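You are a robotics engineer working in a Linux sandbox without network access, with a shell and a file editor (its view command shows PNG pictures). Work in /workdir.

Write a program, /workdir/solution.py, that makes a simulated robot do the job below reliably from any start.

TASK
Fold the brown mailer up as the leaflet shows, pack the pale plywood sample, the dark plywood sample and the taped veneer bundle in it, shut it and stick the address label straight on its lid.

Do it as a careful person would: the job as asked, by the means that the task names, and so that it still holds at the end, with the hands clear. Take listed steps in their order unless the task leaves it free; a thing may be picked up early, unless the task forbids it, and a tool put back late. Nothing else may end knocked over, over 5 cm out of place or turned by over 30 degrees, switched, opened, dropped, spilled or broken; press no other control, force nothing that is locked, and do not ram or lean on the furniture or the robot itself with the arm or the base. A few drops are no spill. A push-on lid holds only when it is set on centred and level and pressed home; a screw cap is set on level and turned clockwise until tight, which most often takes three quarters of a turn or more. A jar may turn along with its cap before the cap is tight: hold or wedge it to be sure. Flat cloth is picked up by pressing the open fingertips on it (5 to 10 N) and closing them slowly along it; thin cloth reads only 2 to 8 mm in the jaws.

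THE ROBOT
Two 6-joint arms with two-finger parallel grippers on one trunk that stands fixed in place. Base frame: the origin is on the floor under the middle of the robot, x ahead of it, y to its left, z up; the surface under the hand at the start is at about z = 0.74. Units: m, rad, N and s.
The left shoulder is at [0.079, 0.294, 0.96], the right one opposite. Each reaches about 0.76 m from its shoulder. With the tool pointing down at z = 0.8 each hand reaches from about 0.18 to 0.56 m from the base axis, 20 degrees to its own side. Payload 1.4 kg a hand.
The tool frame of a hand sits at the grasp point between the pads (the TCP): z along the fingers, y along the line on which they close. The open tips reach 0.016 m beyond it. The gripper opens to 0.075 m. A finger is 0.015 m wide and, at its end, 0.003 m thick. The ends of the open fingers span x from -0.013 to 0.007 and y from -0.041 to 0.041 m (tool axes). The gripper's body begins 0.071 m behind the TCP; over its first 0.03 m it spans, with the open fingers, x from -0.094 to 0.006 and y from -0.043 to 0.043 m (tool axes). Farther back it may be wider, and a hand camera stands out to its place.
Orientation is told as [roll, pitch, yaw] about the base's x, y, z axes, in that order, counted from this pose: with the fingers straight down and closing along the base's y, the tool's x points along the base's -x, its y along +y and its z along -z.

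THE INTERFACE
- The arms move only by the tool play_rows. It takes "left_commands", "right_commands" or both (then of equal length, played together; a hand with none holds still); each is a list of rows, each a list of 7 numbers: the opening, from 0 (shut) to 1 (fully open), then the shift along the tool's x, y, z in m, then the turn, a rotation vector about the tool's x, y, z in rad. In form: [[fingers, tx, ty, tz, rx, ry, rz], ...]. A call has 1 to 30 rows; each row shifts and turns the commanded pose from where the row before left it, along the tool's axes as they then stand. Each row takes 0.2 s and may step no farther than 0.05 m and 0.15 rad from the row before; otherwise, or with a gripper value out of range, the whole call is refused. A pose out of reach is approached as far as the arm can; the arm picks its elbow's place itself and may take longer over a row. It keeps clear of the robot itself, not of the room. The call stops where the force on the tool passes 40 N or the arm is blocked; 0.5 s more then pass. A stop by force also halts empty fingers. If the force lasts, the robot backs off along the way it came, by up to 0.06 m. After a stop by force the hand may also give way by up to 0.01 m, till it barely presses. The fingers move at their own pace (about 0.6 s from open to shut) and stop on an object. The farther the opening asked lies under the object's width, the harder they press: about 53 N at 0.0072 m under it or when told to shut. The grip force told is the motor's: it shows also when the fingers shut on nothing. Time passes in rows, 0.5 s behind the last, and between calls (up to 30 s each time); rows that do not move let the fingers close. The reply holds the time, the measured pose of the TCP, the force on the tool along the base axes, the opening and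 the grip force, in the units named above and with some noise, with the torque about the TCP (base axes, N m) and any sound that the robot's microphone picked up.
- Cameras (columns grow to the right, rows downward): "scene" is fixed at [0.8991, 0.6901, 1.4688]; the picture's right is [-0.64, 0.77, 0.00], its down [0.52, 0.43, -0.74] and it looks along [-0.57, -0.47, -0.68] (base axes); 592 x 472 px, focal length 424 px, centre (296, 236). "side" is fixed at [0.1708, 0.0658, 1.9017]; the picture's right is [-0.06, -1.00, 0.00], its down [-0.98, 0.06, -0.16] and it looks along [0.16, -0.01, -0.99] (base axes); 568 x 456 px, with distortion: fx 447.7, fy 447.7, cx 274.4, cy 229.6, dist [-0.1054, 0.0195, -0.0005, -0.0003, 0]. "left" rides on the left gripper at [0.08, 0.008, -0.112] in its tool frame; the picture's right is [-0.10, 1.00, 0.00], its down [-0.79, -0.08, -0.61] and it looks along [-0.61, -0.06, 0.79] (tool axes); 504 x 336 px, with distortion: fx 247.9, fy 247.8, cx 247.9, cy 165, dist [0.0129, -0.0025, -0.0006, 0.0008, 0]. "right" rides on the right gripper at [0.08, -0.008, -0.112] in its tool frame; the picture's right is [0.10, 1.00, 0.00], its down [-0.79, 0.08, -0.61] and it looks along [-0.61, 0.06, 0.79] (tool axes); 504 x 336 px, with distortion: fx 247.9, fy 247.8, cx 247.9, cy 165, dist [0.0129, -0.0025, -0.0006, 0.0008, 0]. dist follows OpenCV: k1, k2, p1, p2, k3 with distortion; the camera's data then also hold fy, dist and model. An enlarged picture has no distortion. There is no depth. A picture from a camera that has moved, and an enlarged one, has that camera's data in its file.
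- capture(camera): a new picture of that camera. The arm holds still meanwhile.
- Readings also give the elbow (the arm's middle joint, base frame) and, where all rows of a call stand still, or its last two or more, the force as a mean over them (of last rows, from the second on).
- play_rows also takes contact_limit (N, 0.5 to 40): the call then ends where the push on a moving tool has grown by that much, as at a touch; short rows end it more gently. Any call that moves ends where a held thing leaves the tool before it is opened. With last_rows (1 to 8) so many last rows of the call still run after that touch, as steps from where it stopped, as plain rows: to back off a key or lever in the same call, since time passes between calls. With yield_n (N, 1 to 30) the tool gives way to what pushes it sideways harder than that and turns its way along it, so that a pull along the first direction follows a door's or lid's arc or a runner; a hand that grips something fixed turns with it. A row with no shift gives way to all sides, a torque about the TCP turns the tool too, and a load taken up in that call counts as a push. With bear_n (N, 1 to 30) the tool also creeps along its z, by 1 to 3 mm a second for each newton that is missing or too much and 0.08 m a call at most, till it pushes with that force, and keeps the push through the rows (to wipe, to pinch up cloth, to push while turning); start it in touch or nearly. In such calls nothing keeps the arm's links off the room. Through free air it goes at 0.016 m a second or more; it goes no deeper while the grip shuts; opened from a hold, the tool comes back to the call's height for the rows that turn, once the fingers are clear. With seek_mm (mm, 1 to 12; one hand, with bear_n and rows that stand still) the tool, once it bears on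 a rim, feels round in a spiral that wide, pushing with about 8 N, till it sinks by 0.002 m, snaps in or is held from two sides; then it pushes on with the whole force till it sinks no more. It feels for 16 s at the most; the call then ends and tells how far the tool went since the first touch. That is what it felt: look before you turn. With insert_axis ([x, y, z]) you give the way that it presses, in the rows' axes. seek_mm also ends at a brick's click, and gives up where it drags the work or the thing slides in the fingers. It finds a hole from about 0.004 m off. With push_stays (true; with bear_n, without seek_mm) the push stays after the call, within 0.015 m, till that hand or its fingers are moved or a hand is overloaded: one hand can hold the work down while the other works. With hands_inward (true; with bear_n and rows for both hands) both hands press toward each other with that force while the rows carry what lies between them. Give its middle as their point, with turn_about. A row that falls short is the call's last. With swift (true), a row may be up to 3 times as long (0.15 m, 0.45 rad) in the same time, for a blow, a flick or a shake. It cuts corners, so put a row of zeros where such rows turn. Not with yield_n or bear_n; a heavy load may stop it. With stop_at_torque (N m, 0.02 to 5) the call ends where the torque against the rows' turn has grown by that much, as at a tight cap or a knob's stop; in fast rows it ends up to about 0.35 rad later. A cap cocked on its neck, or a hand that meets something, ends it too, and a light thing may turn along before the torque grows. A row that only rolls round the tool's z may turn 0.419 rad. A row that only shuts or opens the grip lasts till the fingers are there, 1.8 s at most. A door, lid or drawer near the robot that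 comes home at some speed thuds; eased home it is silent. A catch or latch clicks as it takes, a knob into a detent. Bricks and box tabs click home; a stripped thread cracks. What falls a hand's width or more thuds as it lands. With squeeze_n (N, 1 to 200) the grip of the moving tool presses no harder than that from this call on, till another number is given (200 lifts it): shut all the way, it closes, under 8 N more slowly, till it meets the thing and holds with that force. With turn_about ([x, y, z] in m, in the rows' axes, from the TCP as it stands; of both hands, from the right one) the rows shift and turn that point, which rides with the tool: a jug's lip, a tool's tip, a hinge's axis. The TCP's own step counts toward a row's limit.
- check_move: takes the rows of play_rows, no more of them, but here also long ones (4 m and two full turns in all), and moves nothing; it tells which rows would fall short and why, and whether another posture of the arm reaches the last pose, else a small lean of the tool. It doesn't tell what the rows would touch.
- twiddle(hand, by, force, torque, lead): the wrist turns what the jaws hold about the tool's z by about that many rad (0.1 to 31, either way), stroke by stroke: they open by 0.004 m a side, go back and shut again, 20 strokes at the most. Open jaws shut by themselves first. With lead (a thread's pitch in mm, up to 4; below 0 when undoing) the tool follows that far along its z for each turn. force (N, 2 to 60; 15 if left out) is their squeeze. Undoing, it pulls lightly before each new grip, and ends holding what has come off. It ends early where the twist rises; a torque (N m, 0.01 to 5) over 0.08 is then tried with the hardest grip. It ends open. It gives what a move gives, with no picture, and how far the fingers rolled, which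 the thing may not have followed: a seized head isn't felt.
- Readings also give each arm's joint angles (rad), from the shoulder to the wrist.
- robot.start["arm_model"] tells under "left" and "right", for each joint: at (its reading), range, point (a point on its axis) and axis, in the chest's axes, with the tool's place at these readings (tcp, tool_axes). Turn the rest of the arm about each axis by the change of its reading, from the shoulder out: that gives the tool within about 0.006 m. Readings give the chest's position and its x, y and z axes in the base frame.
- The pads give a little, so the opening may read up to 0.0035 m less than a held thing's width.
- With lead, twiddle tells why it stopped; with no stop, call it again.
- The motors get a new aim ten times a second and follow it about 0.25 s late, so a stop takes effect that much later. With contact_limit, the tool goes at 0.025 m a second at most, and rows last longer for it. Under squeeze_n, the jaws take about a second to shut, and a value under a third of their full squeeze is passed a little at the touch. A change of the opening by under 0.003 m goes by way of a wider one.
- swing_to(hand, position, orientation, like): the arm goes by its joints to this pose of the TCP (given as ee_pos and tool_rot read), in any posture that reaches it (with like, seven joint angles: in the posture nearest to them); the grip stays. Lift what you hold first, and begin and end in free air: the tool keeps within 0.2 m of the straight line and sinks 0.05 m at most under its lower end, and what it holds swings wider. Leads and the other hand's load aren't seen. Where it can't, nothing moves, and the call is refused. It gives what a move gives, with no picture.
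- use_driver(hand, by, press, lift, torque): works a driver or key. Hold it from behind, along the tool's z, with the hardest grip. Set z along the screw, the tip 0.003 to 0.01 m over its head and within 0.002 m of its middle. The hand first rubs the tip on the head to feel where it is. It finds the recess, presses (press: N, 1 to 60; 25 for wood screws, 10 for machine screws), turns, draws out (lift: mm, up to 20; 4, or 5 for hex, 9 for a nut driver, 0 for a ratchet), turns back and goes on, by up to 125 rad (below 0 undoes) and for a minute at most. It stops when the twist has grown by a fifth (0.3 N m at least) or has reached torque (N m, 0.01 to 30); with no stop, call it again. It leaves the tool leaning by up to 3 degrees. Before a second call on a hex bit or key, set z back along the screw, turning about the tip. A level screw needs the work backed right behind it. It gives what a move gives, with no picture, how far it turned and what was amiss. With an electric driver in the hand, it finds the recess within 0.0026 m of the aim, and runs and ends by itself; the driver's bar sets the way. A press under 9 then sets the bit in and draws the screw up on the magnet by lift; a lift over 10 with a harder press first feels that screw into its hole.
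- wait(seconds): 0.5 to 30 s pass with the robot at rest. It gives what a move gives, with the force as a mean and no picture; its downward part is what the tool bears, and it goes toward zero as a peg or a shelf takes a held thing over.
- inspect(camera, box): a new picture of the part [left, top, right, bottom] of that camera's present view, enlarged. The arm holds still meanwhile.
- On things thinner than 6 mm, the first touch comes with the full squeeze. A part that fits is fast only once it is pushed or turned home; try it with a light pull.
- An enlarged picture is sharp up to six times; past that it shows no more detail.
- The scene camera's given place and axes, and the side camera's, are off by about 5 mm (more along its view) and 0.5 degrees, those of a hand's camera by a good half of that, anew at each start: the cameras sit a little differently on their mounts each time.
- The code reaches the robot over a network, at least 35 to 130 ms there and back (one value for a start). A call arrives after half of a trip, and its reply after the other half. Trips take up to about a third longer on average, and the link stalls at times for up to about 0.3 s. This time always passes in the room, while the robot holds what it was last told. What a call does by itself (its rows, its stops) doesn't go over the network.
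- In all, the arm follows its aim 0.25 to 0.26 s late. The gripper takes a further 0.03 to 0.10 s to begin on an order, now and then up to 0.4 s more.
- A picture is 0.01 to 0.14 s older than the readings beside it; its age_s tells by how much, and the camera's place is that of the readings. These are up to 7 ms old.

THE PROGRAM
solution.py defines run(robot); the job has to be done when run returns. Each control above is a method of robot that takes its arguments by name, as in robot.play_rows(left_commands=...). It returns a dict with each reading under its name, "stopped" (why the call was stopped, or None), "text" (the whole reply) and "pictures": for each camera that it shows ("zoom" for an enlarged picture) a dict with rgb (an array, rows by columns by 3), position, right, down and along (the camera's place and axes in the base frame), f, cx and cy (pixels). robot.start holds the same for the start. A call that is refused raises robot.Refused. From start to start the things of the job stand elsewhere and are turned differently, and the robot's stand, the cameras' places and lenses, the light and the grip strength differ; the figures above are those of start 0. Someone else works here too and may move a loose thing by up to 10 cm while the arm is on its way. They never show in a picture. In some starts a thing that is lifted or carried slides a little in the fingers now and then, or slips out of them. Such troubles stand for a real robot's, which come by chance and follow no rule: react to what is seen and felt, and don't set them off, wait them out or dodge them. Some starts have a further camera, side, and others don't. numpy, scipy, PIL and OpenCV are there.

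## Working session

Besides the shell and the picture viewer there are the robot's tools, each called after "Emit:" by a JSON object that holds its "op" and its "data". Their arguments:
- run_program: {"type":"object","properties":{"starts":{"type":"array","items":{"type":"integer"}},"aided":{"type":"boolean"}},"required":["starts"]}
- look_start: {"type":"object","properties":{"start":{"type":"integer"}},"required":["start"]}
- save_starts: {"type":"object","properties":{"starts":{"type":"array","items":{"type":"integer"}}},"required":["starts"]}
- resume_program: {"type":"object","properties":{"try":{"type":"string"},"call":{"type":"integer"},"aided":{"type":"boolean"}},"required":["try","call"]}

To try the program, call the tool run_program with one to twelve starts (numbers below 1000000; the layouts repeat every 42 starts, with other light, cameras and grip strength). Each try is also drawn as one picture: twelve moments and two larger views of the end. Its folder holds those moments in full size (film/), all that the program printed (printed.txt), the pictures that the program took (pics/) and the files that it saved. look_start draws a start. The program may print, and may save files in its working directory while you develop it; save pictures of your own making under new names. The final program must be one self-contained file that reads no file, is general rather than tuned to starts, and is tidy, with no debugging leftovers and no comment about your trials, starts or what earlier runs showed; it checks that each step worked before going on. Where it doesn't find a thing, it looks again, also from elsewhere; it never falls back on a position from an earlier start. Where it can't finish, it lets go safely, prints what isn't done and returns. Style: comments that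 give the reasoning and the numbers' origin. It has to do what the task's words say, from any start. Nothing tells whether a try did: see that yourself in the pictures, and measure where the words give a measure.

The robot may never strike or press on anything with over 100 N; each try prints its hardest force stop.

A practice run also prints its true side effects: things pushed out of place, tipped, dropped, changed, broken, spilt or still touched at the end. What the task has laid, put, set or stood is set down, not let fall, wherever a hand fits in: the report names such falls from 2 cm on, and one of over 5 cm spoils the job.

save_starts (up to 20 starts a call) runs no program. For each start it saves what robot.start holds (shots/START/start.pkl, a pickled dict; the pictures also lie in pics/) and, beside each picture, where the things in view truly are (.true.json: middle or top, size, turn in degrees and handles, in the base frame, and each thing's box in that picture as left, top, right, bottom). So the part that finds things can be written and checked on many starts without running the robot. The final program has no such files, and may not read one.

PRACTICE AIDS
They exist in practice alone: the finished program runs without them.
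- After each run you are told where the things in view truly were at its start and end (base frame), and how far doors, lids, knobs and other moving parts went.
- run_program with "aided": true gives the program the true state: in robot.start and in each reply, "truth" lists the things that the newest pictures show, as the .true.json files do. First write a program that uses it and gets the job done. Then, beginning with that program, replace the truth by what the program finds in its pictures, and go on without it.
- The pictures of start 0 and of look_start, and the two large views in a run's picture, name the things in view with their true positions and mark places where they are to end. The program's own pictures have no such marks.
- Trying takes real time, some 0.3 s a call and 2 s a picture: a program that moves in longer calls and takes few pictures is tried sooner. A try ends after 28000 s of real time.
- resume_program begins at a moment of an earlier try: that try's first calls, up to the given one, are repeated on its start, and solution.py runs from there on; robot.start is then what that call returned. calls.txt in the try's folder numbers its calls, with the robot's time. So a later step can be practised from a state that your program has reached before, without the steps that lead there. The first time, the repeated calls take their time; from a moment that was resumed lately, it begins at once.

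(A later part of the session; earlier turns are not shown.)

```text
truly, at the start (base frame, m): brown mailer middle [0.394, 0.018, 0.741], turned -116.0 degrees; pale plywood sample middle [0.363, 0.293, 0.749], turned 120.0 degrees; brown mailer inside top [0.398, 0.016, 0.743], turned -116.0 degrees; dark plywood sample middle [0.526, 0.448, 0.749], turned -57.0 degrees; taped veneer bundle middle [0.43, -0.428, 0.749], turned -118.0 degrees; address label middle [0.669, -0.284, 0.815], turned -123.0 degrees; brown mailer left front ear middle [0.368, 0.173, 0.741], turned to -0.0 degrees (shut 90.0, open 0.0); brown mailer left wall top middle [0.469, 0.171, 0.741], turned to 0.0 degrees (shut 90.0, open 0.0); brown mailer left outer wall middle [0.453, 0.139, 0.741], turned to 0.0 degrees (shut 90.0, open 0.0); brown mailer right inner wall middle [0.304, -0.165, 0.741], turned to 0.0 degrees (shut 90.0, open 0.0); brown mailer right wall top middle [0.319, -0.135, 0.741], turned to 0.0 degrees (shut 90.0, open 0.0); brown mailer left inner wall middle [0.484, 0.201, 0.741], turned to 0.0 degrees (shut 90.0, open 0.0); brown mailer right outer wall middle [0.335, -0.103, 0.741], turned to 0.0 degrees (shut 90.0, open 0.0); brown mailer right front ear middle [0.256, -0.056, 0.741], turned to -0.0 degrees (shut 90.0, open 0.0); brown mailer right back ear middle [0.42, -0.137, 0.741], turned to 0.0 degrees (shut 90.0, open 0.0); brown mailer front wall middle [0.311, 0.059, 0.741], turned to 0.0 degrees (shut 90.0, open 0.0)
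truly, at the end (base frame, m): brown mailer middle [0.395, 0.028, 0.741], turned -100.0 degrees; pale plywood sample middle [0.402, 0.054, 0.752], turned 170.0 degrees; brown mailer inside top [0.399, 0.027, 0.743], turned -100.0 degrees; dark plywood sample middle [0.398, 0.025, 0.77], turned -13.0 degrees; taped veneer bundle middle [0.395, -0.007, 0.752], turned 167.0 degrees; address label middle [0.397, 0.01, 0.803], turned -100.0 degrees; brown mailer left wall top middle [0.413, 0.126, 0.805], turned to 80.7 degrees (shut 90.0, open 0.0); brown mailer left front ear middle [0.379, 0.132, 0.773], turned to 89.5 degrees (shut 90.0, open 0.0); brown mailer right wall top middle [0.377, -0.071, 0.805], turned to 78.9 degrees (shut 90.0, open 0.0); brown mailer left outer wall middle [0.414, 0.129, 0.773], turned to 89.6 degrees (shut 90.0, open 0.0); brown mailer left inner wall middle [0.412, 0.122, 0.775], turned to 98.5 degrees (shut 90.0, open 0.0); brown mailer left lid wing middle [0.419, 0.112, 0.779], turned to 101.0 degrees (shut 90.0, open 0.0); brown mailer right front ear middle [0.342, -0.065, 0.773], turned to 89.5 degrees (shut 90.0, open 0.0); brown mailer right outer wall middle [0.376, -0.074, 0.773], turned to 89.6 degrees (shut 90.0, open 0.0); brown mailer right inner wall middle [0.378, -0.067, 0.775], turned to 100.3 degrees (shut 90.0, open 0.0); brown mailer left back ear middle [0.45, 0.119, 0.775], turned to 89.7 degrees (shut 90.0, open 0.0)
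truly, parts that move: brown mailer left front ear turns from 90 (shut) to 0 (open) degrees: -0 at the start, -18.4 to 144.6 on the way, 89.5 at the end; brown mailer left wall top turns from 90 (shut) to 0 (open) degrees: 0 at the start, 0 to 98.2 on the way, 80.7 at the end; brown mailer left outer wall turns from 90 (shut) to 0 (open) degrees: 0 at the start, 0 to 90.4 on the way, 89.6 at the end; brown mailer right inner wall turns from 90 (shut) to 0 (open) degrees: 0 at the start, 0 to 110 on the way, 100.3 at the end; brown mailer right wall top turns from 90 (shut) to 0 (open) degrees: 0 at the start, 0 to 88 on the way, 78.9 at the end; brown mailer left inner wall turns from 90 (shut) to 0 (open) degrees: 0 at the start, 0 to 110.2 on the way, 98.5 at the end; brown mailer right outer wall turns from 90 (shut) to 0 (open) degrees: 0 at the start, -1.2 to 90.4 on the way, 89.6 at the end; brown mailer right front ear turns from 90 (shut) to 0 (open) degrees: -0 at the start, -18.4 to 144.7 on the way, 89.5 at the end

start 345: the program ran to its end; ended at 1354 s after 750 calls; force stops 0; side effects: none; picture: runs/072_start345/film.png
truly, at the start (base frame, m): brown mailer middle [0.363, 0.085, 0.741], turned -106.0 degrees; pale plywood sample middle [0.385, 0.454, 0.749], turned -71.0 degrees; brown mailer inside top [0.367, 0.084, 0.743], turned -106.0 degrees; dark plywood sample middle [0.55, 0.417, 0.749], turned 68.0 degrees; taped veneer bundle middle [0.307, -0.278, 0.749], turned -157.0 degrees; address label middle [0.565, -0.177, 0.815], turned -102.0 degrees; brown mailer right front ear middle [0.24, -0.013, 0.741], turned to -0.0 degrees (shut 90.0, open 0.0); brown mailer right outer wall middle [0.327, -0.045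, 0.741], turned to 0.0 degrees (shut 90.0, open 0.0); brown mailer right wall top middle [0.317, -0.079, 0.741], turned to 0.0 degrees (shut 90.0, open 0.0); brown mailer right inner wall middle [0.308, -0.112, 0.741], turned to 0.0 degrees (shut 90.0, open 0.0); brown mailer right back ear middle [0.417, -0.062, 0.741], turned to 0.0 degrees (shut 90.0, open 0.0); brown mailer front wall middle [0.273, 0.11, 0.741], turned to 0.0 degrees (shut 90.0, open 0.0); brown mailer back wall middle [0.453, 0.06, 0.741], turned to -0.0 degrees (shut 90.0, open 0.0); brown mailer right lid wing middle [0.511, -0.076, 0.741], turned to 0.0 degrees (shut 90.0, open 0.0); brown mailer lid middle [0.541, 0.036, 0.741], turned to -0.0 degrees (shut 90.0, open 0.0); brown mailer left front ear middle [0.309, 0.232, 0.741], turned to -0.0 degrees (shut 90.0, open 0.0)
truly, at the end (base frame, m): brown mailer middle [0.417, 0.048, 0.741], turned -71.0 degrees; pale plywood sample middle [0.413, 0.078, 0.752], turned 19.0 degrees; brown mailer inside top [0.421, 0.049, 0.743], turned -71.0 degrees; dark plywood sample middle [0.43, 0.02, 0.752], turned 19.0 degrees; taped veneer bundle middle [0.426, 0.05, 0.77], turned -165.0 degrees; address label middle [0.43, 0.032, 0.804], turned -71.0 degrees; brown mailer left wall top middle [0.385, 0.143, 0.805], turned to 87.5 degrees (shut 90.0, open 0.0); brown mailer left front ear middle [0.352, 0.132, 0.773], turned to 89.5 degrees (shut 90.0, open 0.0); brown mailer left outer wall middle [0.384, 0.146, 0.773], turned to 89.5 degrees (shut 90.0, open 0.0); brown mailer left inner wall middle [0.386, 0.14, 0.774], turned to 91.9 degrees (shut 90.0, open 0.0); brown mailer left lid wing middle [0.396, 0.133, 0.779], turned to 101.6 degrees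 (shut 90.0, open 0.0); brown mailer left back ear middle [0.42, 0.155, 0.774], turned to 89.5 degrees (shut 90.0, open 0.0); brown mailer lid middle [0.424, 0.051, 0.802], turned to 98.0 degrees (shut 90.0, open 0.0); brown mailer right front ear middle [0.416, -0.058, 0.773], turned to 89.5 degrees (shut 90.0, open 0.0); brown mailer right wall top middle [0.449, -0.047, 0.805], turned to 80.1 degrees (shut 90.0, open 0.0); brown mailer front wall middle [0.358, 0.028, 0.773], turned to 87.9 degrees (shut 90.0, open 0.0)
truly, parts that move: brown mailer right front ear turns from 90 (shut) to 0 (open) degrees: -0 at the start, -5.5 to 141.5 on the way, 89.5 at the end; brown mailer right outer wall turns from 90 (shut) to 0 (open) degrees: 0 at the start, -0.5 to 90.4 on the way, 89.6 at the end; brown mailer right wall top turns from 90 (shut) to 0 (open) degrees: 0 at the start, -0.5 to 93.2 on the way, 80.1 at the end; brown mailer right inner wall turns from 90 (shut) to 0 (open) degrees: 0 at the start, -0.3 to 111.2 on the way, 99.2 at the end; brown mailer right back ear turns from 90 (shut) to 0 (open) degrees: 0 at the start, 0 to 146.4 on the way, 89.5 at the end; brown mailer front wall turns from 90 (shut) to 0 (open) degrees: 0 at the start, 0 to 142.4 on the way, 87.9 at the end; brown mailer back wall turns from 90 (shut) to 0 (open) degrees: -0 at the start, -0.1 to 89.5 on the way, 84.2 at the end; brown mailer right lid wing turns from 90 (shut) to 0 (open) degrees: 0 at the start, 0 to 172 on the way, 102.9 at the end

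start 346: the program ran to its end; ended at 1338 s after 724 calls; force stops 0; side effects: none; picture: runs/072_start346/film.png
truly, at the start (base frame, m): brown mailer middle [0.422, 0.069, 0.741], turned -116.0 degrees; pale plywood sample middle [0.555, 0.474, 0.749], turned -95.0 degrees; brown mailer inside top [0.425, 0.067, 0.743], turned -116.0 degrees; dark plywood sample middle [0.396, 0.352, 0.749], turned -44.0 degrees; taped veneer bundle middle [0.351, -0.317, 0.749], turned -124.0 degrees; address label middle [0.471, -0.249, 0.815], turned -61.0 degrees; brown mailer right inner wall middle [0.332, -0.115, 0.741], turned to 0.0 degrees (shut 90.0, open 0.0); brown mailer right wall top middle [0.347, -0.084, 0.741], turned to 0.0 degrees (shut 90.0, open 0.0); brown mailer right outer wall middle [0.363, -0.053, 0.741], turned to 0.0 degrees (shut 90.0, open 0.0); brown mailer left front ear middle [0.395, 0.223, 0.741], turned to -0.0 degrees (shut 90.0, open 0.0); brown mailer right front ear middle [0.283, -0.006, 0.741], turned to -0.0 degrees (shut 90.0, open 0.0); brown mailer front wall middle [0.338, 0.109, 0.741], turned to 0.0 degrees (shut 90.0, open 0.0); brown mailer right back ear middle [0.448, -0.086, 0.741], turned to 0.0 degrees (shut 90.0, open 0.0); brown mailer left outer wall middle [0.481, 0.19, 0.741], turned to 0.0 degrees (shut 90.0, open 0.0); brown mailer left wall top middle [0.496, 0.222, 0.741], turned to 0.0 degrees (shut 90.0, open 0.0); brown mailer left inner wall middle [0.511, 0.252, 0.741], turned to 0.0 degrees (shut 90.0, open 0.0)
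truly, at the end (base frame, m): brown mailer middle [0.43, 0.042, 0.741], turned -101.0 degrees; pale plywood sample middle [0.434, 0.07, 0.752], turned 169.0 degrees; brown mailer inside top [0.434, 0.042, 0.743], turned -101.0 degrees; dark plywood sample middle [0.424, 0.009, 0.752], turned -11.0 degrees; taped veneer bundle middle [0.428, 0.007, 0.77], turned 168.0 degrees; address label middle [0.429, 0.021, 0.803], turned -101.0 degrees; brown mailer left wall top middle [0.449, 0.141, 0.805], turned to 80.1 degrees (shut 90.0, open 0.0); brown mailer left front ear middle [0.415, 0.147, 0.773], turned to 89.5 degrees (shut 90.0, open 0.0); brown mailer left outer wall middle [0.45, 0.144, 0.773], turned to 89.6 degrees (shut 90.0, open 0.0); brown mailer left inner wall middle [0.449, 0.137, 0.775], turned to 99.2 degrees (shut 90.0, open 0.0); brown mailer right wall top middle [0.411, -0.056, 0.805], turned to 81.3 degrees (shut 90.0, open 0.0); brown mailer left lid wing middle [0.455, 0.127, 0.779], turned to 99.6 degrees (shut 90.0, open 0.0); label feeder middle [0.504, -0.231, 0.777], turned -61.0 degrees; brown mailer front wall middle [0.369, 0.054, 0.773], turned to 87.8 degrees (shut 90.0, open 0.0); brown mailer tuck flap middle [0.376, 0.053, 0.772], turned to 80.3 degrees (shut 90.0, open 0.0); brown mailer right front ear middle [0.377, -0.049, 0.773], turned to 89.5 degrees (shut 90.0, open 0.0)
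truly, parts that move: brown mailer right inner wall turns from 90 (shut) to 0 (open) degrees: 0 at the start, -0.6 to 110.8 on the way, 97.9 at the end; brown mailer right wall top turns from 90 (shut) to 0 (open) degrees: 0 at the start, -0.8 to 98 on the way, 81.3 at the end; brown mailer right outer wall turns from 90 (shut) to 0 (open) degrees: 0 at the start, -2.7 to 90.4 on the way, 89.6 at the end; brown mailer left front ear turns from 90 (shut) to 0 (open) degrees: -0 at the start, -18.9 to 144.7 on the way, 89.5 at the end; brown mailer right front ear turns from 90 (shut) to 0 (open) degrees: -0 at the start, -7.3 to 142.9 on the way, 89.5 at the end; brown mailer front wall turns from 90 (shut) to 0 (open) degrees: 0 at the start, 0 to 143.1 on the way, 87.8 at the end; brown mailer right back ear turns from 90 (shut) to 0 (open) degrees: 0 at the start, 0 to 144.8 on the way, 89.7 at the end; brown mailer left outer wall turns from 90 (shut) to 0 (open) degrees: 0 at the start, 0 to 90.4 on the way, 89.6 at the end

start 347: the program ran to its end; ended at 1540 s after 860 calls; force stops 2, the hardest at 40 N; side effects: none; picture: runs/072_start347/film.png
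truly, at the start (base frame, m): brown mailer middle [0.336, -0.01, 0.741], turned -92.0 degrees; pale plywood sample middle [0.466, 0.264, 0.749], turned -44.0 degrees; brown mailer inside top [0.34, -0.01, 0.743], turned -92.0 degrees; dark plywood sample middle [0.421, 0.385, 0.749], turned 136.0 degrees; taped veneer bundle middle [0.285, -0.457, 0.749], turned -121.0 degrees; address label middle [0.626, -0.303, 0.815], turned -61.0 degrees; brown mailer left outer wall middle [0.34, 0.125, 0.741], turned to 0.0 degrees (shut 90.0, open 0.0); brown mailer left wall top middle [0.341, 0.16, 0.741], turned to 0.0 degrees (shut 90.0, open 0.0); brown mailer left front ear middle [0.248, 0.12, 0.741], turned to -0.0 degrees (shut 90.0, open 0.0); brown mailer left inner wall middle [0.343, 0.194, 0.741], turned to 0.0 degrees (shut 90.0, open 0.0); brown mailer left back ear middle [0.432, 0.114, 0.741], turned to 0.0 degrees (shut 90.0, open 0.0); brown mailer front wall middle [0.243, -0.007, 0.741], turned to 0.0 degrees (shut 90.0, open 0.0); brown mailer back wall middle [0.429, -0.013, 0.741], turned to -0.0 degrees (shut 90.0, open 0.0); brown mailer right wall top middle [0.33, -0.18, 0.741], turned to 0.0 degrees (shut 90.0, open 0.0); brown mailer right outer wall middle [0.331, -0.145, 0.741], turned to 0.0 degrees (shut 90.0, open 0.0); brown mailer right inner wall middle [0.329, -0.214, 0.741], turned to 0.0 degrees (shut 90.0, open 0.0)
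truly, at the end (base frame, m): brown mailer middle [0.43, 0.0, 0.741], turned -77.0 degrees; pale plywood sample middle [0.427, 0.001, 0.77], turned 13.0 degrees; brown mailer inside top [0.434, 0.001, 0.743], turned -77.0 degrees; dark plywood sample middle [0.426, 0.032, 0.752], turned -167.0 degrees; taped veneer bundle middle [0.437, -0.03, 0.752], turned 13.0 degrees; address label middle [0.439, -0.018, 0.804], turned -78.0 degrees; brown mailer left wall top middle [0.407, 0.097, 0.805], turned to 79.7 degrees (shut 90.0, open 0.0); brown mailer left front ear middle [0.373, 0.089, 0.773], turned to 89.5 degrees (shut 90.0, open 0.0); brown mailer right wall top middle [0.453, -0.098, 0.805], turned to 83.7 degrees (shut 90.0, open 0.0); brown mailer left outer wall middle [0.406, 0.101, 0.773], turned to 89.6 degrees (shut 90.0, open 0.0); brown mailer right front ear middle [0.419, -0.106, 0.773], turned to 89.5 degrees (shut 90.0, open 0.0); brown mailer left inner wall middle [0.408, 0.094, 0.775], turned to 99.5 degrees (shut 90.0, open 0.0); brown mailer left lid wing middle [0.417, 0.086, 0.779], turned to 102.9 degrees (shut 90.0, open 0.0); brown mailer left back ear middle [0.443, 0.106, 0.774], turned to 89.5 degrees (shut 90.0, open 0.0); brown mailer right outer wall middle [0.454, -0.101, 0.773], turned to 89.6 degrees (shut 90.0, open 0.0); brown mailer right inner wall middle [0.452, -0.094, 0.774], turned to 95.6 degrees (shut 90.0, open 0.0)
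truly, parts that move: brown mailer left outer wall turns from 90 (shut) to 0 (open) degrees: 0 at the start, -0.1 to 90.4 on the way, 89.6 at the end; brown mailer left wall top turns from 90 (shut) to 0 (open) degrees: 0 at the start, -0.3 to 91.1 on the way, 79.7 at the end; brown mailer left front ear turns from 90 (shut) to 0 (open) degrees: -0 at the start, -8.6 to 144.4 on the way, 89.5 at the end; brown mailer left inner wall turns from 90 (shut) to 0 (open) degrees: 0 at the start, -0.1 to 109.7 on the way, 99.5 at the end; brown mailer left back ear turns from 90 (shut) to 0 (open) degrees: 0 at the start, -1.2 to 140.5 on the way, 89.5 at the end; brown mailer front wall turns from 90 (shut) to 0 (open) degrees: 0 at the start, 0 to 143.8 on the way, 88.3 at the end; brown mailer back wall turns from 90 (shut) to 0 (open) degrees: -0 at the start, -0.9 to 89.9 on the way, 84.5 at the end; brown mailer right wall top turns from 90 (shut) to 0 (open) degrees: 0 at the start, 0 to 98.1 on the way, 83.7 at the end
```

```bash
cd /workdir; tools/brief.sh 072 | cut -c1-260; for f in /tmp/sweep/*.txt; do echo $f $(tail -n 2 $f | cut -c1-150); done
```

```text
== 072_start336
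 cal10/10 cal10/10 [358,-6,-69]  | WALL: fw=inf Tf Ts haul [423,18,-117]  fw=0 fw33
WALL: fw=5 fw84 lfe-8 rfe-8 | EARS: rbe=6 carry [425,-1,-105]  lbe=3 lbe82 | EARS: rbe=4 rbe87 | WALL: rbe=6 bw46 | EARS: lfe=0 lfe86 | EARS: rfe=1 rfe85 | SIDES: low=0 [414,-10,-106] low25 | SIDES: row=inf carry [397,108,-82]  row=4 [391,115,-81] row25
IN: row=2 !click bw84 row0 | IN: low=inf carry [434,35,-72]  low=3 !click low0
SAMPL: fir=0 Tf Tf  | SAMPL: thi=0 Tt  | SAMPL: sec=2 Ts Ts  | WINGS: rlw=2 rlw100 | WINGS: llw=1 llw98 | FLAP: tf=4 tf50 | LID: l=2 !slip l95 tf80 | LABEL: lab=0 !reach fw95 END None [1, 1, 1, 1, 1, 1, 1, 1, 1, 1, 1, 1, 1, 1, 1, 1, 1, 1, 1] 101
== 072_start337
 cal10/10 cal10/10 [425,116,-200]  | WALL: fw=inf haul [406,117,-110]  fw=1 fw32 | WALL: fw=7 fw84 lfe-8 rfe-8 | EARS: rbe=0 rbe87 | EARS: lbe=3  | EARS: lbe=3 [399,110,-111] lbe83 | WALL: rbe=10 bw43 | EARS: lfe=0 lfe86 | EARS: rfe=3 rfe81 | SIDES: low=0 [397
IN: low=5 !click bw83 low0 | IN: row=inf carry [427,76,-97]  row=2 !click row0
SAMPL: fir=0 Tf Tf  | SAMPL: sec=0 Ts  | SAMPL: thi=2 Tt  | WINGS: llw=1 llw99 | WINGS: rlw=2 rlw101 | FLAP: tf=0 tf46 | LID: l=4 l99 tf80 | LABEL: lab=0 !reach  END None [1, 1, 1, 2, 1, 1, 1, 1, 1, 1, 1, 1, 1, 1, 1, 1, 1, 1, 1] 91
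== 072_start338
 cal10/10 cal10/10 [377,141,-125]  | WALL: fw=7 Tt RETRY the sample is not between the jaws Tt haul [422,98,-100]  fw=1 fw31
WALL: fw=10 fw84 rfe-7 | EARS: lbe=3 lbe88 | EARS: rbe=30 carry [419,131,-108]  rbe=2 rbe89
WALL: rbe=23 carry [414,94,-101]  rbe=8 bw42 | EARS: lfe=0 lfe85 | EARS: rfe=1 rfe86 | SIDES: row=0 [413,101,-100] row26 | SIDES: low=0 low27 | IN: row=3 !slip !click bw84 row0 | IN: low=2 !slip !click low0 | SAMPL: fir=0 Tf !slip RETRY stopped Tf Tf Tf 
SAMPL: sec=0 Ts  | SAMPL: thi=0 Tt !slip RETRY stopped Tt  | WINGS: llw=1 llw100 | WINGS: rlw=2 rlw101 | FLAP: tf=0 tf48 | LID: l=4 l97 tf80 | LABEL: lab=0 !FORCE RETRY stopped  | LABEL: lab=0 !FORCE RETRY stopped  | LABEL: lab=0 !FORCE RETRY stopped  | LABEL:
== 072_start339
 cal10/10 cal10/10 [422,55,-110]  | WALL: fw=0 fw30 | WALL: fw=7 fw84 lfe-7 rfe-8 | EARS: rbe=2 [418,65,-108] rbe83 | EARS: lbe=3  | EARS: lbe=3 lbe85 | WALL: rbe=4 bw45 | EARS: lfe=0 lfe85 | EARS: rfe=1 rfe83 | SIDES: row=0 [413,75,-106] row24 | SIDES: low=3 
SAMPL: fir=0 Tf  | SAMPL: thi=0 Tt  | SAMPL: sec=2 Ts  | WINGS: llw=2 llw99 | WINGS: rlw=2 rlw102 | FLAP: tf=6 tf51 | LID: l=3 l96 tf80 | LABEL: lab=0  END None [1, 1, 1, 2, 1, 1, 1, 1, 1, 1, 1, 1, 1, 1, 1, 1, 1, 1, 1] 72
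== 072_start340
 cal10/10 cal10/10 [322,84,-105]  | WALL: fw=6 Ts haul [412,44,-99]  fw=2 fw31 | WALL: fw=11 fw83 | EARS: lbe=0 lbe87 | EARS: rbe=inf Tt carry [385,102,-112]  rbe=0 [379,109,-111] rbe86
WALL: rbe=21 carry [415,73,-104]  rbe=5 bw46 | EARS: lfe=0 lfe86 | EARS: rfe=0 rfe83 | SIDES: row=0 [406,85,-102] row25 | SIDES: low=0 low25 | IN: low=2 !click bw84 low0 | IN: row=inf carry [438,102,-105]  row=3 !slip !click row0
SAMPL: sec=0 Ts  | SAMPL: thi=1 Tt  | SAMPL: fir=2 Tf  | WINGS: llw=2 llw97 | WINGS: rlw=2 rlw97 | FLAP: tf=2 tf49 | LID: l=5 !slip !slip l98 tf80 | LABEL: lab=0 !reach !reach RETRY short !reach 
LABEL: lab=0  END None [1, 1, 1, 1, 1, 1, 1, 1, 1, 1, 1, 1, 1, 1, 1, 1, 1, 1, 2] 94
== 072_start341
 cal10/10 cal10/10 [515,83,-214]  | WALL: fw=2 fw31 | WALL: fw=5 fw87 lfe-12 rfe-13 | EARS: lbe=inf Tt haul [309,30,-131] fw79 haul [384,49,-71]  lbe=0 [382,41,-72] fw87 lbe84
EARS: rbe=9 Ts carry [380,82,-84]  rbe=0 rbe90
WALL: lbe=20 carry [396,24,-72]  lbe=7 bw45 | EARS: rfe=1 rfe88 | EARS: lfe=2 lfe84 | SIDES: row=0 row25 | SIDES: low=inf carry [428,46,-72]  low=0 [428,35,-73] low26
IN: row=2 !click bw84 row0 | IN: low=inf carry [421,19,-107]  low=2 !click low0
SAMPL: fir=0 Tf  | SAMPL: sec=0 Ts  | SAMPL: thi=0 Tt  | WINGS: llw=1 llw100 | WINGS: rlw=2 rlw104 | FLAP: tf=5 tf48 | LID: l=5 !slip [413,15,-104] l94 tf80 | LABEL: lab=0  END None [1, 1, 1, 1, 1, 1, 1, 1, 1, 1, 1, 1, 1, 1, 1, 1, 1, 1, 1] 96
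== 072_start342
 cal10/10 cal10/10 [466,150,-179]  | WALL: fw=3 fw32 | WALL: fw=4 fw83 rfe-7 | EARS: rbe=22 carry [425,94,-107] lfe-7 lbe=4 [423,88,-108] lbe88
EARS: rbe=9 carry [403,128,-108]  rbe=1 rbe87
WALL: rbe=10 bw44 | EARS: lfe=0 lfe86 | EARS: rfe=2 rfe84 | SIDES: low=1 low27 | SIDES: row=inf carry [429,92,-108]  row=0 [428,105,-107] row25
IN: low=4 !click bw83 low0 | IN: row=4 !slip riw65 row46 rwt48 | IN: row=2 !slip !slip rbe80 riw47 | IN: row=2 carry [436,47,-107] riw71 rwt26 row=2 rbe87 riw51 rwt47
IN: row=2 !slip riw65 rwt35 | IN: row=2 carry [421,86,-107] riw75 rwt25 row=2 RETRY the fingers are caught on the side wall 
IN: row=2 RETRY the fingers are caught on the side wall  FAIL roll the sides in [1, 1, 1, 1, 1, 1, 1, 1, 1, 1, 6] 90
== 072_start343
 cal10/10 cal10/10 [424,32,-119]  | WALL: fw=1 fw30 | WALL: fw=4 fw85 lfe-9 rfe-9 | EARS: rbe=0 [422,38,-118] rbe85 | EARS: lbe=7 Ts Tf carry [403,-18,-106]  lbe=1 lbe88
WALL: rbe=5 bw46 | EARS: lfe=0 lfe82 | EARS: rfe=1 rfe82 | SIDES: low=0 low27 | SIDES: row=12 carry [428,-25,-108]  row=2 [425,-13,-107] row26
IN: low=2 !click bw83 low0 | IN: row=inf carry [425,-11,-97]  row=4 !click row0
SAMPL: fir=0 Tf  | SAMPL: sec=0 Ts  | SAMPL: thi=0 Tt  | WINGS: llw=1 llw101 | WINGS: rlw=2 rlw100 | FLAP: tf=1 tf47 | LID: l=inf carry [418,-13,-74]  l=3 !slip [416,-7,-74] l99 tf80
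LABEL: lab=0  END None [1, 1, 1, 1, 1, 1, 1, 1, 1, 1, 1, 1, 1, 1, 1, 1, 1, 1, 1] 79
== 072_start344
 cal10/10 cal10/10 [393,19,-116]  | WALL: fw=inf Ts haul [423,23,-103]  fw=1 fw31
WALL: fw=8 fw84 rfe-7 | EARS: rbe=0 [420,30,-102] rbe84 | EARS: lbe=1 [416,24,-103] lbe84 | WALL: rbe=8 bw44 lfe-7 | EARS: lfe=0 lfe85 | EARS: rfe=0 rfe84 | SIDES: row=0 [412,34,-102] row25 | SIDES: low=0 [406,27,-102] low26 | IN: low=2 !click bw83 low0 | IN: 
== 072_start345
 cal10/10 cal10/10 [363,81,-106]  | WALL: fw=7 Tt Tt Tt Ts haul [400,121,-100]  fw=0 fw31
WALL: fw=11 fw84 | EARS: lbe=2 [398,113,-101] lbe85 | EARS: rbe=2 rbe86 | WALL: rbe=8 bw42 | EARS: lfe=0 lfe85 | EARS: rfe=0 rfe83 | SIDES: row=0 [390,127,-99] row25 | SIDES: low=0 [390,121,-99] low27 | IN: row=22 carry [410,82,-81]  row=2 !click bw83 row0
IN: low=3 !click low0 | SAMPL: sec=0 Ts  | SAMPL: thi=0 Tt  | SAMPL: fir=8 Tf  | WINGS: llw=1 llw101 | WINGS: rlw=2 rlw103 | FLAP: tf=9 carry [425,41,-72]  tf=4 tf51 | LID: l=2 [418,45,-72] l99 tf80 | LABEL: lab=0  END None [1, 1, 1, 1, 1, 1, 1, 1, 1, 1, 1, 1,
== 072_start346
 cal10/10 cal10/10 [423,64,-116]  | WALL: fw=5 fw31 | WALL: fw=6 fw84 lfe-7 rfe-7 | EARS: lbe=11 Ts carry [401,83,-105]  lbe=2 [401,77,-105] lbe83
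EARS: rbe=24 carry [379,116,-106]  rbe=2 rbe85
WALL: rbe=25 carry [412,80,-105]  rbe=5 bw45 | EARS: lfe=0 lfe86 | EARS: rfe=1 rfe84 | SIDES: low=0 [407,75,-105] low26 | SIDES: row=inf carry [447,133,-105]  row=1 [448,141,-105] row27
IN: row=4 !slip !click bw83 row0 | IN: low=3 !click low0 | SAMPL: sec=0 Ts Ts  | SAMPL: thi=0 Tt  | SAMPL: fir=5 Tf  | WINGS: rlw=1 rlw100 | WINGS: llw=2 llw96 | FLAP: tf=0 tf48 | LID: l=inf carry [425,45,-103]  l=4 [433,38,-101] l99 tf80
LABEL: lab=0 !reach  END None [1, 1, 1, 1, 1, 1, 1, 1, 1, 1, 1, 1, 1, 1, 1, 1, 1, 1, 1] 112
== 072_start347
 cal10/10 cal10/10 [342,-4,-91]  | WALL: fw=5 !FORCE fw27 | WALL: fw=inf Tt haul [414,-25,-80]  fw=19 Ts haul RETRY ear slips  fw=23 haul !slip RETRY ear slips  fw=22 fw84 lfe-8 rfe-8
EARS: lbe=0 [409,-35,-82] lbe82 | EARS: rbe=9 carry [411,5,-76]  rbe=3 rbe87 | WALL: lbe=6 bw45 | EARS: rfe=0 rfe86 | EARS: lfe=1 lfe85 | SIDES: low=0 [402,-5,-78] low26 | SIDES: row=0 [399,2,-78] row25 | IN: row=2 !click bw83 row0 | IN: low=6 carry [443,4,-76
SAMPL: fir=0 Tf  | SAMPL: sec=0 Ts  | SAMPL: thi=0 Tt  | WINGS: llw=2 llw104 | WINGS: rlw=3 rlw99 | FLAP: tf=1 tf46 | LID: l=3 [437,8,-76] l98 tf80 | LABEL: lab=0 !FORCE  END None [1, 1, 1, 1, 1, 1, 1, 1, 1, 1, 1, 1, 1, 1, 1, 1, 1, 1, 1] 138
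/tmp/sweep/12.txt END None [1, 1, 1, 1, 1, 1, 1, 1, 1, 1, 1, 1, 1, 1, 1, 1, 1, 1, 1] 32
/tmp/sweep/13.txt END None [1, 1, 1, 1, 1, 1, 1, 1, 1, 1, 1, 1, 1, 1, 1, 1, 1, 1, 1] 56
/tmp/sweep/14.txt END None [1, 1, 1, 1, 1, 1, 1, 1, 1, 1, 1, 1, 1, 1, 1, 1, 1, 1, 1] 26
/tmp/sweep/15.txt END None [1, 1, 1, 1, 1, 1, 1, 1, 1, 1, 1, 1, 1, 1, 1, 1, 1, 1, 1] 55
/tmp/sweep/16.txt END None [1, 1, 1, 1, 1, 1, 1, 1, 1, 1, 1, 1, 1, 1, 1, 1, 1, 1, 1] 87
/tmp/sweep/17.txt END None [1, 1, 1, 1, 1, 1, 1, 1, 1, 1, 1, 1, 1, 1, 1, 1, 1, 1, 1] 31
/tmp/sweep/18.txt END None [1, 1, 1, 1, 1, 1, 1, 1, 1, 1, 1, 1, 1, 1, 1, 1, 1, 1, 1] 33
/tmp/sweep/19.txt END None [1, 1, 1, 1, 1, 1, 1, 1, 1, 1, 1, 1, 1, 2, 1, 1, 1, 1, 1] 65
/tmp/sweep/20.txt END None [1, 1, 1, 1, 1, 1, 1, 1, 1, 1, 1, 1, 1, 1, 1, 1, 1, 1, 1] 71
/tmp/sweep/21.txt END None [1, 1, 1, 1, 1, 1, 1, 1, 1, 1, 1, 1, 1, 1, 1, 1, 1, 1, 1] 31
/tmp/sweep/22.txt END None [1, 1, 1, 1, 1, 1, 1, 1, 1, 1, 1, 1, 1, 1, 1, 1, 1, 1, 1] 44
/tmp/sweep/23.txt END None [1, 1, 1, 1, 1, 1, 1, 1, 1, 1, 1, 1, 1, 1, 1, 1, 1, 1, 1] 37
/tmp/sweep/24.txt END None [1, 1, 1, 1, 1, 1, 1, 1, 1, 1, 1, 1, 1, 1, 1, 1, 1, 1, 1] 32
/tmp/sweep/25.txt FAIL ['STEP raise the back wall 435.9\n']
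/tmp/sweep/26.txt END None [1, 1, 1, 1, 2, 1, 1, 1, 1, 1, 1, 1, 1, 1, 1, 1, 1, 1, 1] 102
/tmp/sweep/27.txt END None [1, 1, 1, 1, 1, 1, 1, 1, 1, 1, 1, 1, 1, 1, 1, 1, 1, 1, 1] 38
/tmp/sweep/28.txt END None [1, 1, 1, 1, 1, 1, 1, 1, 1, 1, 1, 1, 1, 1, 1, 1, 1, 1, 1] 55
/tmp/sweep/29.txt FAIL ['STEP raise the back wall 511.8\n']
/tmp/sweep/30.txt END None [1, 1, 1, 1, 1, 1, 1, 1, 1, 1, 1, 1, 1, 1, 1, 1, 1, 1, 1] 50
/tmp/sweep/31.txt END None [1, 1, 1, 1, 1, 1, 1, 1, 1, 1, 1, 1, 1, 1, 1, 1, 1, 1, 1] 53
/tmp/sweep/32.txt END None [1, 1, 1, 1, 1, 1, 1, 1, 1, 1, 1, 1, 1, 1, 1, 1, 1, 1, 1] 38
/tmp/sweep/33.txt END None [1, 1, 1, 1, 1, 1, 1, 1, 1, 1, 1, 1, 1, 1, 1, 1, 1, 1, 1] 31
/tmp/sweep/34.txt END None [1, 1, 1, 1, 1, 1, 1, 1, 1, 1, 1, 1, 1, 2, 1, 1, 1, 1, 1] 56
/tmp/sweep/35.txt END None [1, 1, 1, 1, 1, 1, 1, 1, 1, 1, 1, 1, 1, 1, 1, 1, 1, 1, 1] 36
/tmp/sweep/36.txt END None [1, 1, 1, 1, 1, 1, 1, 1, 1, 1, 1, 1, 1, 1, 1, 1, 1, 1, 1] 49
/tmp/sweep/37.txt END None [1, 1, 1, 1, 1, 1, 1, 1, 1, 1, 1, 1, 1, 1, 1, 1, 1, 1, 1] 63
/tmp/sweep/38.txt END None [1, 1, 1, 1, 1, 1, 1, 1, 1, 1, 1, 1, 1, 1, 1, 1, 1, 1, 1] 60
/tmp/sweep/39.txt END None [1, 1, 1, 1, 1, 1, 1, 1, 1, 1, 1, 1, 1, 1, 1, 1, 1, 1, 1] 28
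/tmp/sweep/40.txt END None [1, 1, 1, 1, 1, 1, 1, 1, 1, 1, 1, 1, 1, 1, 1, 1, 1, 1, 1] 50
/tmp/sweep/41.txt END None [1, 1, 1, 1, 1, 1, 1, 1, 1, 1, 1, 1, 1, 1, 1, 1, 1, 1, 1] 36
```

```bash
cd /workdir; cat src/end.py
```

```text
def clasp(n,way,ang,o=0,back=0,F=(0,0,0)):
    """the jaws across panel n: their tips at its point, pointing along d in its plane"""
    at,d,cam=way; R,t=fold(ang)[n]; z=R@d; u=cam*R[:,2]; return G(R@[*at,1.5]+t-back*z,np.c_[np.cross(u,z),u,z],o,F)
def wing_pushes(b,n,goal=160):
    """the finger takes the wing low down, where it has little leverage on the lid's crease"""
    s=1 if n[0]=='r' else -1; r=b.ang[n]; out=[]; drawn=lambda u:{'l':b.ang['l']+(11 if u>0 else 7)*u,'bw':b.ang['bw']+max(0,u)*(91-b.ang['bw'])/2}
    for x,y in((137,180),):
        H=Hinge(b.ang,n,s*x,y); clear=lambda e:Stage(H.at(e[n],H.r+30,28)+25*Z,e)
        out.append(Push(b,n,lambda th:(s*x,y),r,goal,[clear(b.ang),Contact(n,s*x,y,b.ang,16)],lambda e:[clear(e)],along=lambda th:drawn(np.cos(rad(th))*min(1,(th-r)/20))))
    return out
def tuck_ways():
    return [(((s*x,y),[-s*np.sin(rad(lean)),-np.cos(rad(lean)),0],cam),(lean/90)**2) for lean,x,y in((0,0,260),(10,20,260),(20,25,261),(30,30,262),(40,36,263),(50,42,264),(60,48,266)) for s in(1,-1) for cam in(1,-1)]
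def twist_stages(b,n,ways,path):
    ways,like=zip(*ways); angs=[b.ang]
    for k in path:
        a,e=angs[-1],bent(angs[-1],**k); m=int(max(abs(e[j]-a[j]) for j in k)/25)+1
        angs+=[{j:a[j]+(e[j]-a[j])*i/m for j in a} for i in range(1,m+1)]
    stage=lambda ang,*k:Posed([clasp(n,w,ang,*k) for w in ways],ang,{n:90},A(like)/6)
    return [stage(b.ang,28,62),stage(b.ang,28)]+[stage(a,3) for a in angs[1:]]+[stage(angs[-1],18),stage(angs[-1],18,62)]
def plan_twist(b,n,ways,path,near=None):
    stages=twist_stages(b,n,ways,path)
    if near: return team(b,stages,near)
    best=(np.inf,)
    for h in NAME:
        options=choices(b,h,stages); cost,goals=chain(options) if options else(np.inf,0)
        if cost<best[0]: best=cost,h,None,stages,goals
    return best
def twist(b,n,ways,paths,near=None,press=0,dwell=14):
    """grips panel n and turns it about its creases; the first of the paths that the arm can follow is taken"""
    for path in paths:
        plan=plan_twist(b,n,ways,path,near)
        if len(plan)>1: break
    yield plan[0]
    cost,h,g,stages,goals=plan; log('plan twist',n,round(cost,1),NAME[h],path,goals[1].p,goals[1].R[:,2],goals[1].R[:,0],g and g.p); alone(b,h); travel(b,h,goals[0],28)
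    if g: hold(b,-h,g)
    b.go({h:goals[1]},v=12,tag='at'); b.grip(h,0,hold=3,squeeze_n=45); b.show('held')
    for i in range(2,len(goals)-2):
        before,now,after=(s.ang for s in stages[i-1:i+2]); b.go({h:goals[i].but(g=0,F=-press*fold(now)['l'][0][:,1])},v=10,w=.08,tag='twist')
        if any(before[k]<now[k]>after[k] for k in now): pause(b,dwell); b.show('top')
    b.go({h:goals[-3].but(g=0)}); b.go({h:goals[-2]},hold=2,squeeze_n=200,tag='open'); b.go({h:goals[-1]},v=15,tag='off')
    if g: unhold(b,-h)
    b.ang=stages[-1].ang
def near_middle(P): return norm(P[:,:2],axis=1)/50
def bearing(l,closing,inward):
    """the force that shuts the lid, and as much toward its hinge as the table's friction takes: this keeps the fold between the jaws"""
    F=.72*moment('l',l,0)/95*closing; return F+inward*min(5,(.38*(2-F[2])-F[1])/max(inward[1]+.38*inward[2],.1))
WEDGE=44
def close_stages(b,rB=83):
    """the open jaws straddle the lid's front edge, one tip on the lid and one on the tuck flap"""
    ways=[(x,lean,cam,more) for x in(0,35,-35) for lean in(0,15,-15,30,-30,40,-40) for cam in(1,-1) for more in(0,8)]; like=A([(lean/30)**2+abs(x)/50+more/16 for x,lean,_,more in ways]); stages=[]
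    touch={'l':70,'tf':70}; rest=min(b.ang['tf'],55)
    def add(th,phi,r,t,back=0,wider=0,press=0):
        ang=bent(b.ang,l=th,tf=phi,fw=90,bw=np.interp(th-b.ang['l'],[0,25],[b.ang['bw'],85])); T=fold(ang); goals=[]; nl=T['l'][0][:,2]; nt=T['tf'][0][:,2]
        for x,lean,cam,more in ways:
            R=rot(X,t+more)@rot(Y,lean)@frame(-Z,cam*X); u=R[:,1]*np.sign(R[1,1]); clear=abs(np.sin(rad(lean)))*5
            if press: p=on(ang,'l',x,124.3+r,-clear); o=wider; F=press*nl
            else:
                B=on(ang,'tf',x,244.2+r,-clear); e=T['tf'][0][:,1]; o=(on(ang,'l',0,200,-clear)-B)@nl/(u@nl)
                if wider: F=nt*.68*moment('tf',phi,rest)/r; o=min(75,o+wider)
                else: F=bearing(th,nl,-T['l'][0][:,1]); B=B+e*(o-WEDGE)*(u@nl)/(e@nl); o=WEDGE
                p=B+o*u
            goals.append(G(p-back*R[:,2],R,o,F*(not back),TIP+(R.T@u)*o/2))
        stages.append(Posed(goals,ang,touch,like/10))
    th,phi=b.ang['l'],rest; lean=lambda l:max(0,l-25,th-8); add(th,phi,34,lean(0),40,24); add(th,phi,34,lean(0),8,24)
    for l,f,r,wider in((8,65,47.5,15),(12,85,50,10),(12,102,43,4),(18,113,42,0),(32,116,42,0),(45,116,42,0),(57,116,42,0),(67,116,42,0),(72,112,42,0)):
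        if f>phi: l=max(l,th+l*(.7 if wider else .5))+.35*(50-rest)*(wider>0); add(l,f,r,lean(l),0,wider)
    for l,r,t,o in((72,rB+4,30,WEDGE),(72,rB+3,15,52),(74,rB,15,75),(78,rB-3,15,75),(83,rB-5,15,75),(89,rB-5,15,75)): add(l,90,r,t,0,o,4)
    add(90,90,rB-5,5,45,75,1)
    return stages
def solo_plan(b,stages):
    best=(np.inf,)
    for h in NAME:
        options=choices(b,h,stages); cost,goals=chain(options) if options else(np.inf,0)
        if cost<best[0]: best=cost,h,None,stages,goals
    return best
def close(b):
    plan=solo_plan(b,close_stages(b)); yield plan[0]
    cost,h,_,stages,goals=plan; log('plan close',round(cost,1),NAME[h],goals[4].p,goals[4].R[:,2],[round(g.g) for g in goals]); alone(b,h); travel(b,h,goals[0],goals[0].g); b.go({h:goals[1]},v=12,tag='at'); dF=0*Z
    for i,(s,e) in enumerate(zip(stages[2:],goals[2:-1])):
        inward=-fold(s.ang)['l'][0][:,1]*(s.ang['tf']>110); a=b.arm[h]
        if a.g==WEDGE and a.opening>WEDGE+3 and not inward.any(): b.grip(h,a.opening+4); e=e.but(g=max(e.g,a.g))
        for k in range(1 if s.ang['l']<70 else 3):
            b.go({h:e.but(F=e.F+dF)},v=7,w=.07,tag=f'close{i}'); new=dF+(.3 if s.ang['l']<70 else .6)*b.need(h); new+=inward*(np.clip(new@inward,0,1)-new@inward); change=norm(new-dF); dF=new*min(1,5/(norm(new)+1e-6))
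            if change<.35: break
        if s.ang['tf']==102 and(b.at(h,e.pt)-e.p)[2]>9: raise Short('the tuck flap does not bend')
        if s.ang['tf']==113 and a.opening>WEDGE+7: raise Short('the tuck flap has slipped between the jaws')
    b.go({h:e.but(p=b.at(h,e.pt),F=-12*Z)},tag='press'); pause(b,15); b.show('pressed'); b.go({h:e.but(p=b.at(h,e.pt),F=0*Z)}); b.go({h:goals[-1]},v=10,tag='off'); b.ang=bent(b.ang,l=180-b.ang['bw'],tf=90)
def close_to_feeder(blocks):
    """the obstacles for a hand that takes the label: not the label, and the feeder without its margin"""
    f=copy.copy(blocks['feeder']); f.half=A([60,59,38],np.float32); return {n:f if n=='feeder' else k for n,k in blocks.items() if n!='label'}
LABEL_AT=A([20,8,65.]); SLOPES=(5,15,25,35,45,52)
def plan_lay(b,holds,like=0):
    """holds: the tool's axes in those of the label, and the middle of the label's far edge from the finger tips. That edge touches the lid first, and the hand
    comes down round it; the left hand will then pin the label. Gives the cost, the hold, the way down and the pin"""
    ways=[]; touch={'l':20}
    for R,(u,L,_) in holds:
        for slope in SLOPES: ways.append([G(LABEL_AT+[-u,LABEL[1]-L*np.cos(a),L*np.sin(a)+up],rot(X,-slope)@R) for a,up in[(rad(slope),35)]+[(a,0) for a in rad(np.linspace(slope,3.5,5))]])
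    like=(np.zeros((len(holds),1))+A(like).reshape(-1,1)+((A(SLOPES)-25)/18)**2).ravel(); c=cheapest(b,RIGHT,[[w[0],w[-1],w[-1].by(0,-45,40)] for w in ways],like,[touch]*3)
    p=np.tile(LABEL_AT+[0,22,3],(len(LEAN),1)); _,B,pins=rate(b,LEFT,p,LEAN,40,b.ang,touch); pins+=3*np.abs(LEAN[:,1,1])+4*(1+LEAN[:,2,2]); best=np.inf,
    for k in np.argsort(c)[:16]:
        if c[k]>=best[0]: break
        put=ways[k][-1]; total=c[k]+pins+crowd(np.min([apart(B,e) for e in rate(b,RIGHT,put.p-[[0,0,0],[0,40,-4]],A([put.R]*2),0,b.ang,touch)[1]],0)-10)
        if total.min()<best[0]: best=total.min(),k//len(SLOPES),ways[k],G(p[0],LEAN[total.argmin()],40)
    return best
def plan_label(b):
    """the right hand takes the label by its free end. The jaws bend it straight across its length, and peel it off in that line, so nothing twists it"""
    b=copy.copy(b); b.blocks=close_to_feeder(b.blocks); L=HELD+LABEL[1]; ways=[]; like=[]; slopes=(*SLOPES,60,68); grips=[(az,rot(Z,az)@aim(90,90,roll)) for az in range(-50,51,10) for roll in(90,-90)]
    for az,R in grips:
        for slope in slopes:
            g=G([0,-HELD,LABEL_Z-TABLE],rot(X,-slope)@R,max(28,slope-22)); a=rad(max(slope,25)); peel=L*A([0,1-np.cos(a),np.sin(a)])
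            ways.append([b.into(e,b.things['label']) for e in(g.by(*-35*(R if slope<60 else g.R)[:,2]),g,g.by(*.4*peel,g=0),g.by(*peel+35*Z,g=0))]); like.append(((slope-25)/18)**2+(az/28)**2)
    c=cheapest(b,RIGHT,ways,like,[{'feeder':20}]*4).reshape(len(grips),-1); cost,*rest=plan_lay(b,[(R,L*Y) for _,R in grips],c.min(1))
    return(cost,ways[rest[0]*len(slopes)+c[rest[0]].argmin()],*rest[1:]) if rest else(cost,)
def smooth(b):
    """the parted finger tips press the label on, from its middle toward its ends"""
    Rs=[R for R in LEAN if R[2,2]<-.8 and abs(R[0,1])>.9]; rows=(0,-18,-38,18,38); stage=lambda d,up:Posed([G(LABEL_AT+[0,d,up],R,44) for R in Rs],b.ang,{'l':20},A([6*(1+R[2,2])+20*abs(R[2,1]) for R in Rs]))
    cost,h,*rest=*solo_plan(b,[stage(0,41.5),stage(-38,2.5),stage(38,2.5)]),None
    if not h: raise Short('no hand can press the label on')
    g=rest[2][0].by(0,0,-40); log('plan smooth',cost,NAME[h],g.R[:,2]); alone(b,h); travel(b,h,g.by(0,0,40),44)
    for d in rows: b.go({h:[g.by(0,d,10),g.by(0,d,1),g.by(0,d,0,F=-10*Z)]},v=10,hold=1,tag='dab'); b.go({h:[g.by(0,d,1),g.by(0,d,10)]})
    b.go({h:g.by(0,0,45)})
BOTH_WAYS=np.r_[np.eye(3),-np.eye(3)]
def held_label(b,slope):
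    """how the label hangs in the right hand, as plan_lay takes it; slope is how it should hang"""
    g=G(b.c+b.M@b.at(RIGHT),b.M@rot(X,-slope)); middle=g.p+HELD*g.R[:,1]; cams=list(b.fixed)
    try: gaze(b,LEFT,middle,300,60); cams.append('left')
    except Short: pass
    x,share=fit_sheet([snap(b,c,middle+80*BOTH_WAYS) for c in cams],g); log('SHEET',x,round(share,2))
    if share<.25: return None
    left,right=(sheet(g,x,A([[-33,45,0],[33,45,0.]]))-g.p)@b.M; far=(left+right)/2; Q=frame(np.cross(right-left,far),right-left)
    return Q.T@b.axes(RIGHT),far@Q
def label_on(b,pose,z,far):
    """the label's pose and the share of its outline that is seen, at height z near this pose"""
    views=list(gazes(b,[pose[:2]],far,z))+[snap(b,c,[*pose[:2],z]+80*BOTH_WAYS) for c in b.fixed]
    return fit_block(views,A(pose),LABEL,z,is_paper,lambda c:~is_paper(c),paling)
def fetch_label(b):
    """peels the label off its feeder"""
    gaze(b,RIGHT,A([*b.things['label'][:2],LABEL_Z]),230); v=[snap(b,'right')]; p,score=find_label(v); p,share=fit_label(v,p); log('LABEL',p,score,share)
    if share<.4 or norm((p-b.things['label'])[:2])>150: raise Short('the label is not on its feeder')
    note_label(b,p); plan=plan_label(b)
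    if len(plan)==1: raise Short('no hand can bring the label to the lid')
    cost,(pre,take,*peel),way,pin=plan; log('plan label',round(cost,1),take.R[:,2],way[0].R[:,2],pin.R[:,2]); b.blocks=close_to_feeder(b.blocks); alone(b,RIGHT)
    travel(b,RIGHT,pre,pre.g); b.go({RIGHT:take},v=10,tag='at'); b.grip(RIGHT,0,hold=4,squeeze_n=20); b.show('held'); b.label=way,pin; b.go({RIGHT:peel},v=6,tag='peel')
def lay_label(b):
    """lays the held label on the lid; the left hand pins it there while the right lets go"""
    h=RIGHT; way,pin=b.label; alone(b,h); travel(b,h,way[0],load=40)
    for _ in range(2):
        b.exact(h,way[0],1.5,v=15,tag='hover'); hang=held_label(b,deg(np.arccos(abs(way[0].R[2,1])))); better=plan_lay(b,[hang]) if hang else()
        if len(better)<2: break
        *_,new,pin=better; turn=deg(norm(logm(way[0].R.T@new[0].R))); way=new; log('plan lay',round(better[0],1),round(turn),way[-1].p); b.go({h:way[0].by(0,0,10)},v=15)
        if turn<6: break
    b.exact(h,way[0].by(0,0,-25),1.5,v=10); b.label=None; b.laid=True; b.go({h:way[1:]},v=6,tag='arc'); put=way[-1]
    hold(b,-h,pin,10); b.grip(h,10,hold=3); b.go({h:[put.by(0,-24,1,g=10),put.by(0,-40,4,g=10)]},v=3,tag='off'); unhold(b,-h); alone(b,h); b.go({h:put.by(0,-45,40,g=40)},tag='off')
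def stick(b):
    if not b.laid:
        if not b.label: fetch_label(b)
        lay_label(b)
    smooth(b); park(b); place=b.world(*LABEL_AT[:2],0); p,share=label_on(b,place,TABLE+LABEL_AT[2],260); log('ONLID',p-place,round(share,2)); b.laid=share>.3
    if not b.laid: raise Short('the label is not on the lid')
    b.askew=abs(p[2]-place[2])
```

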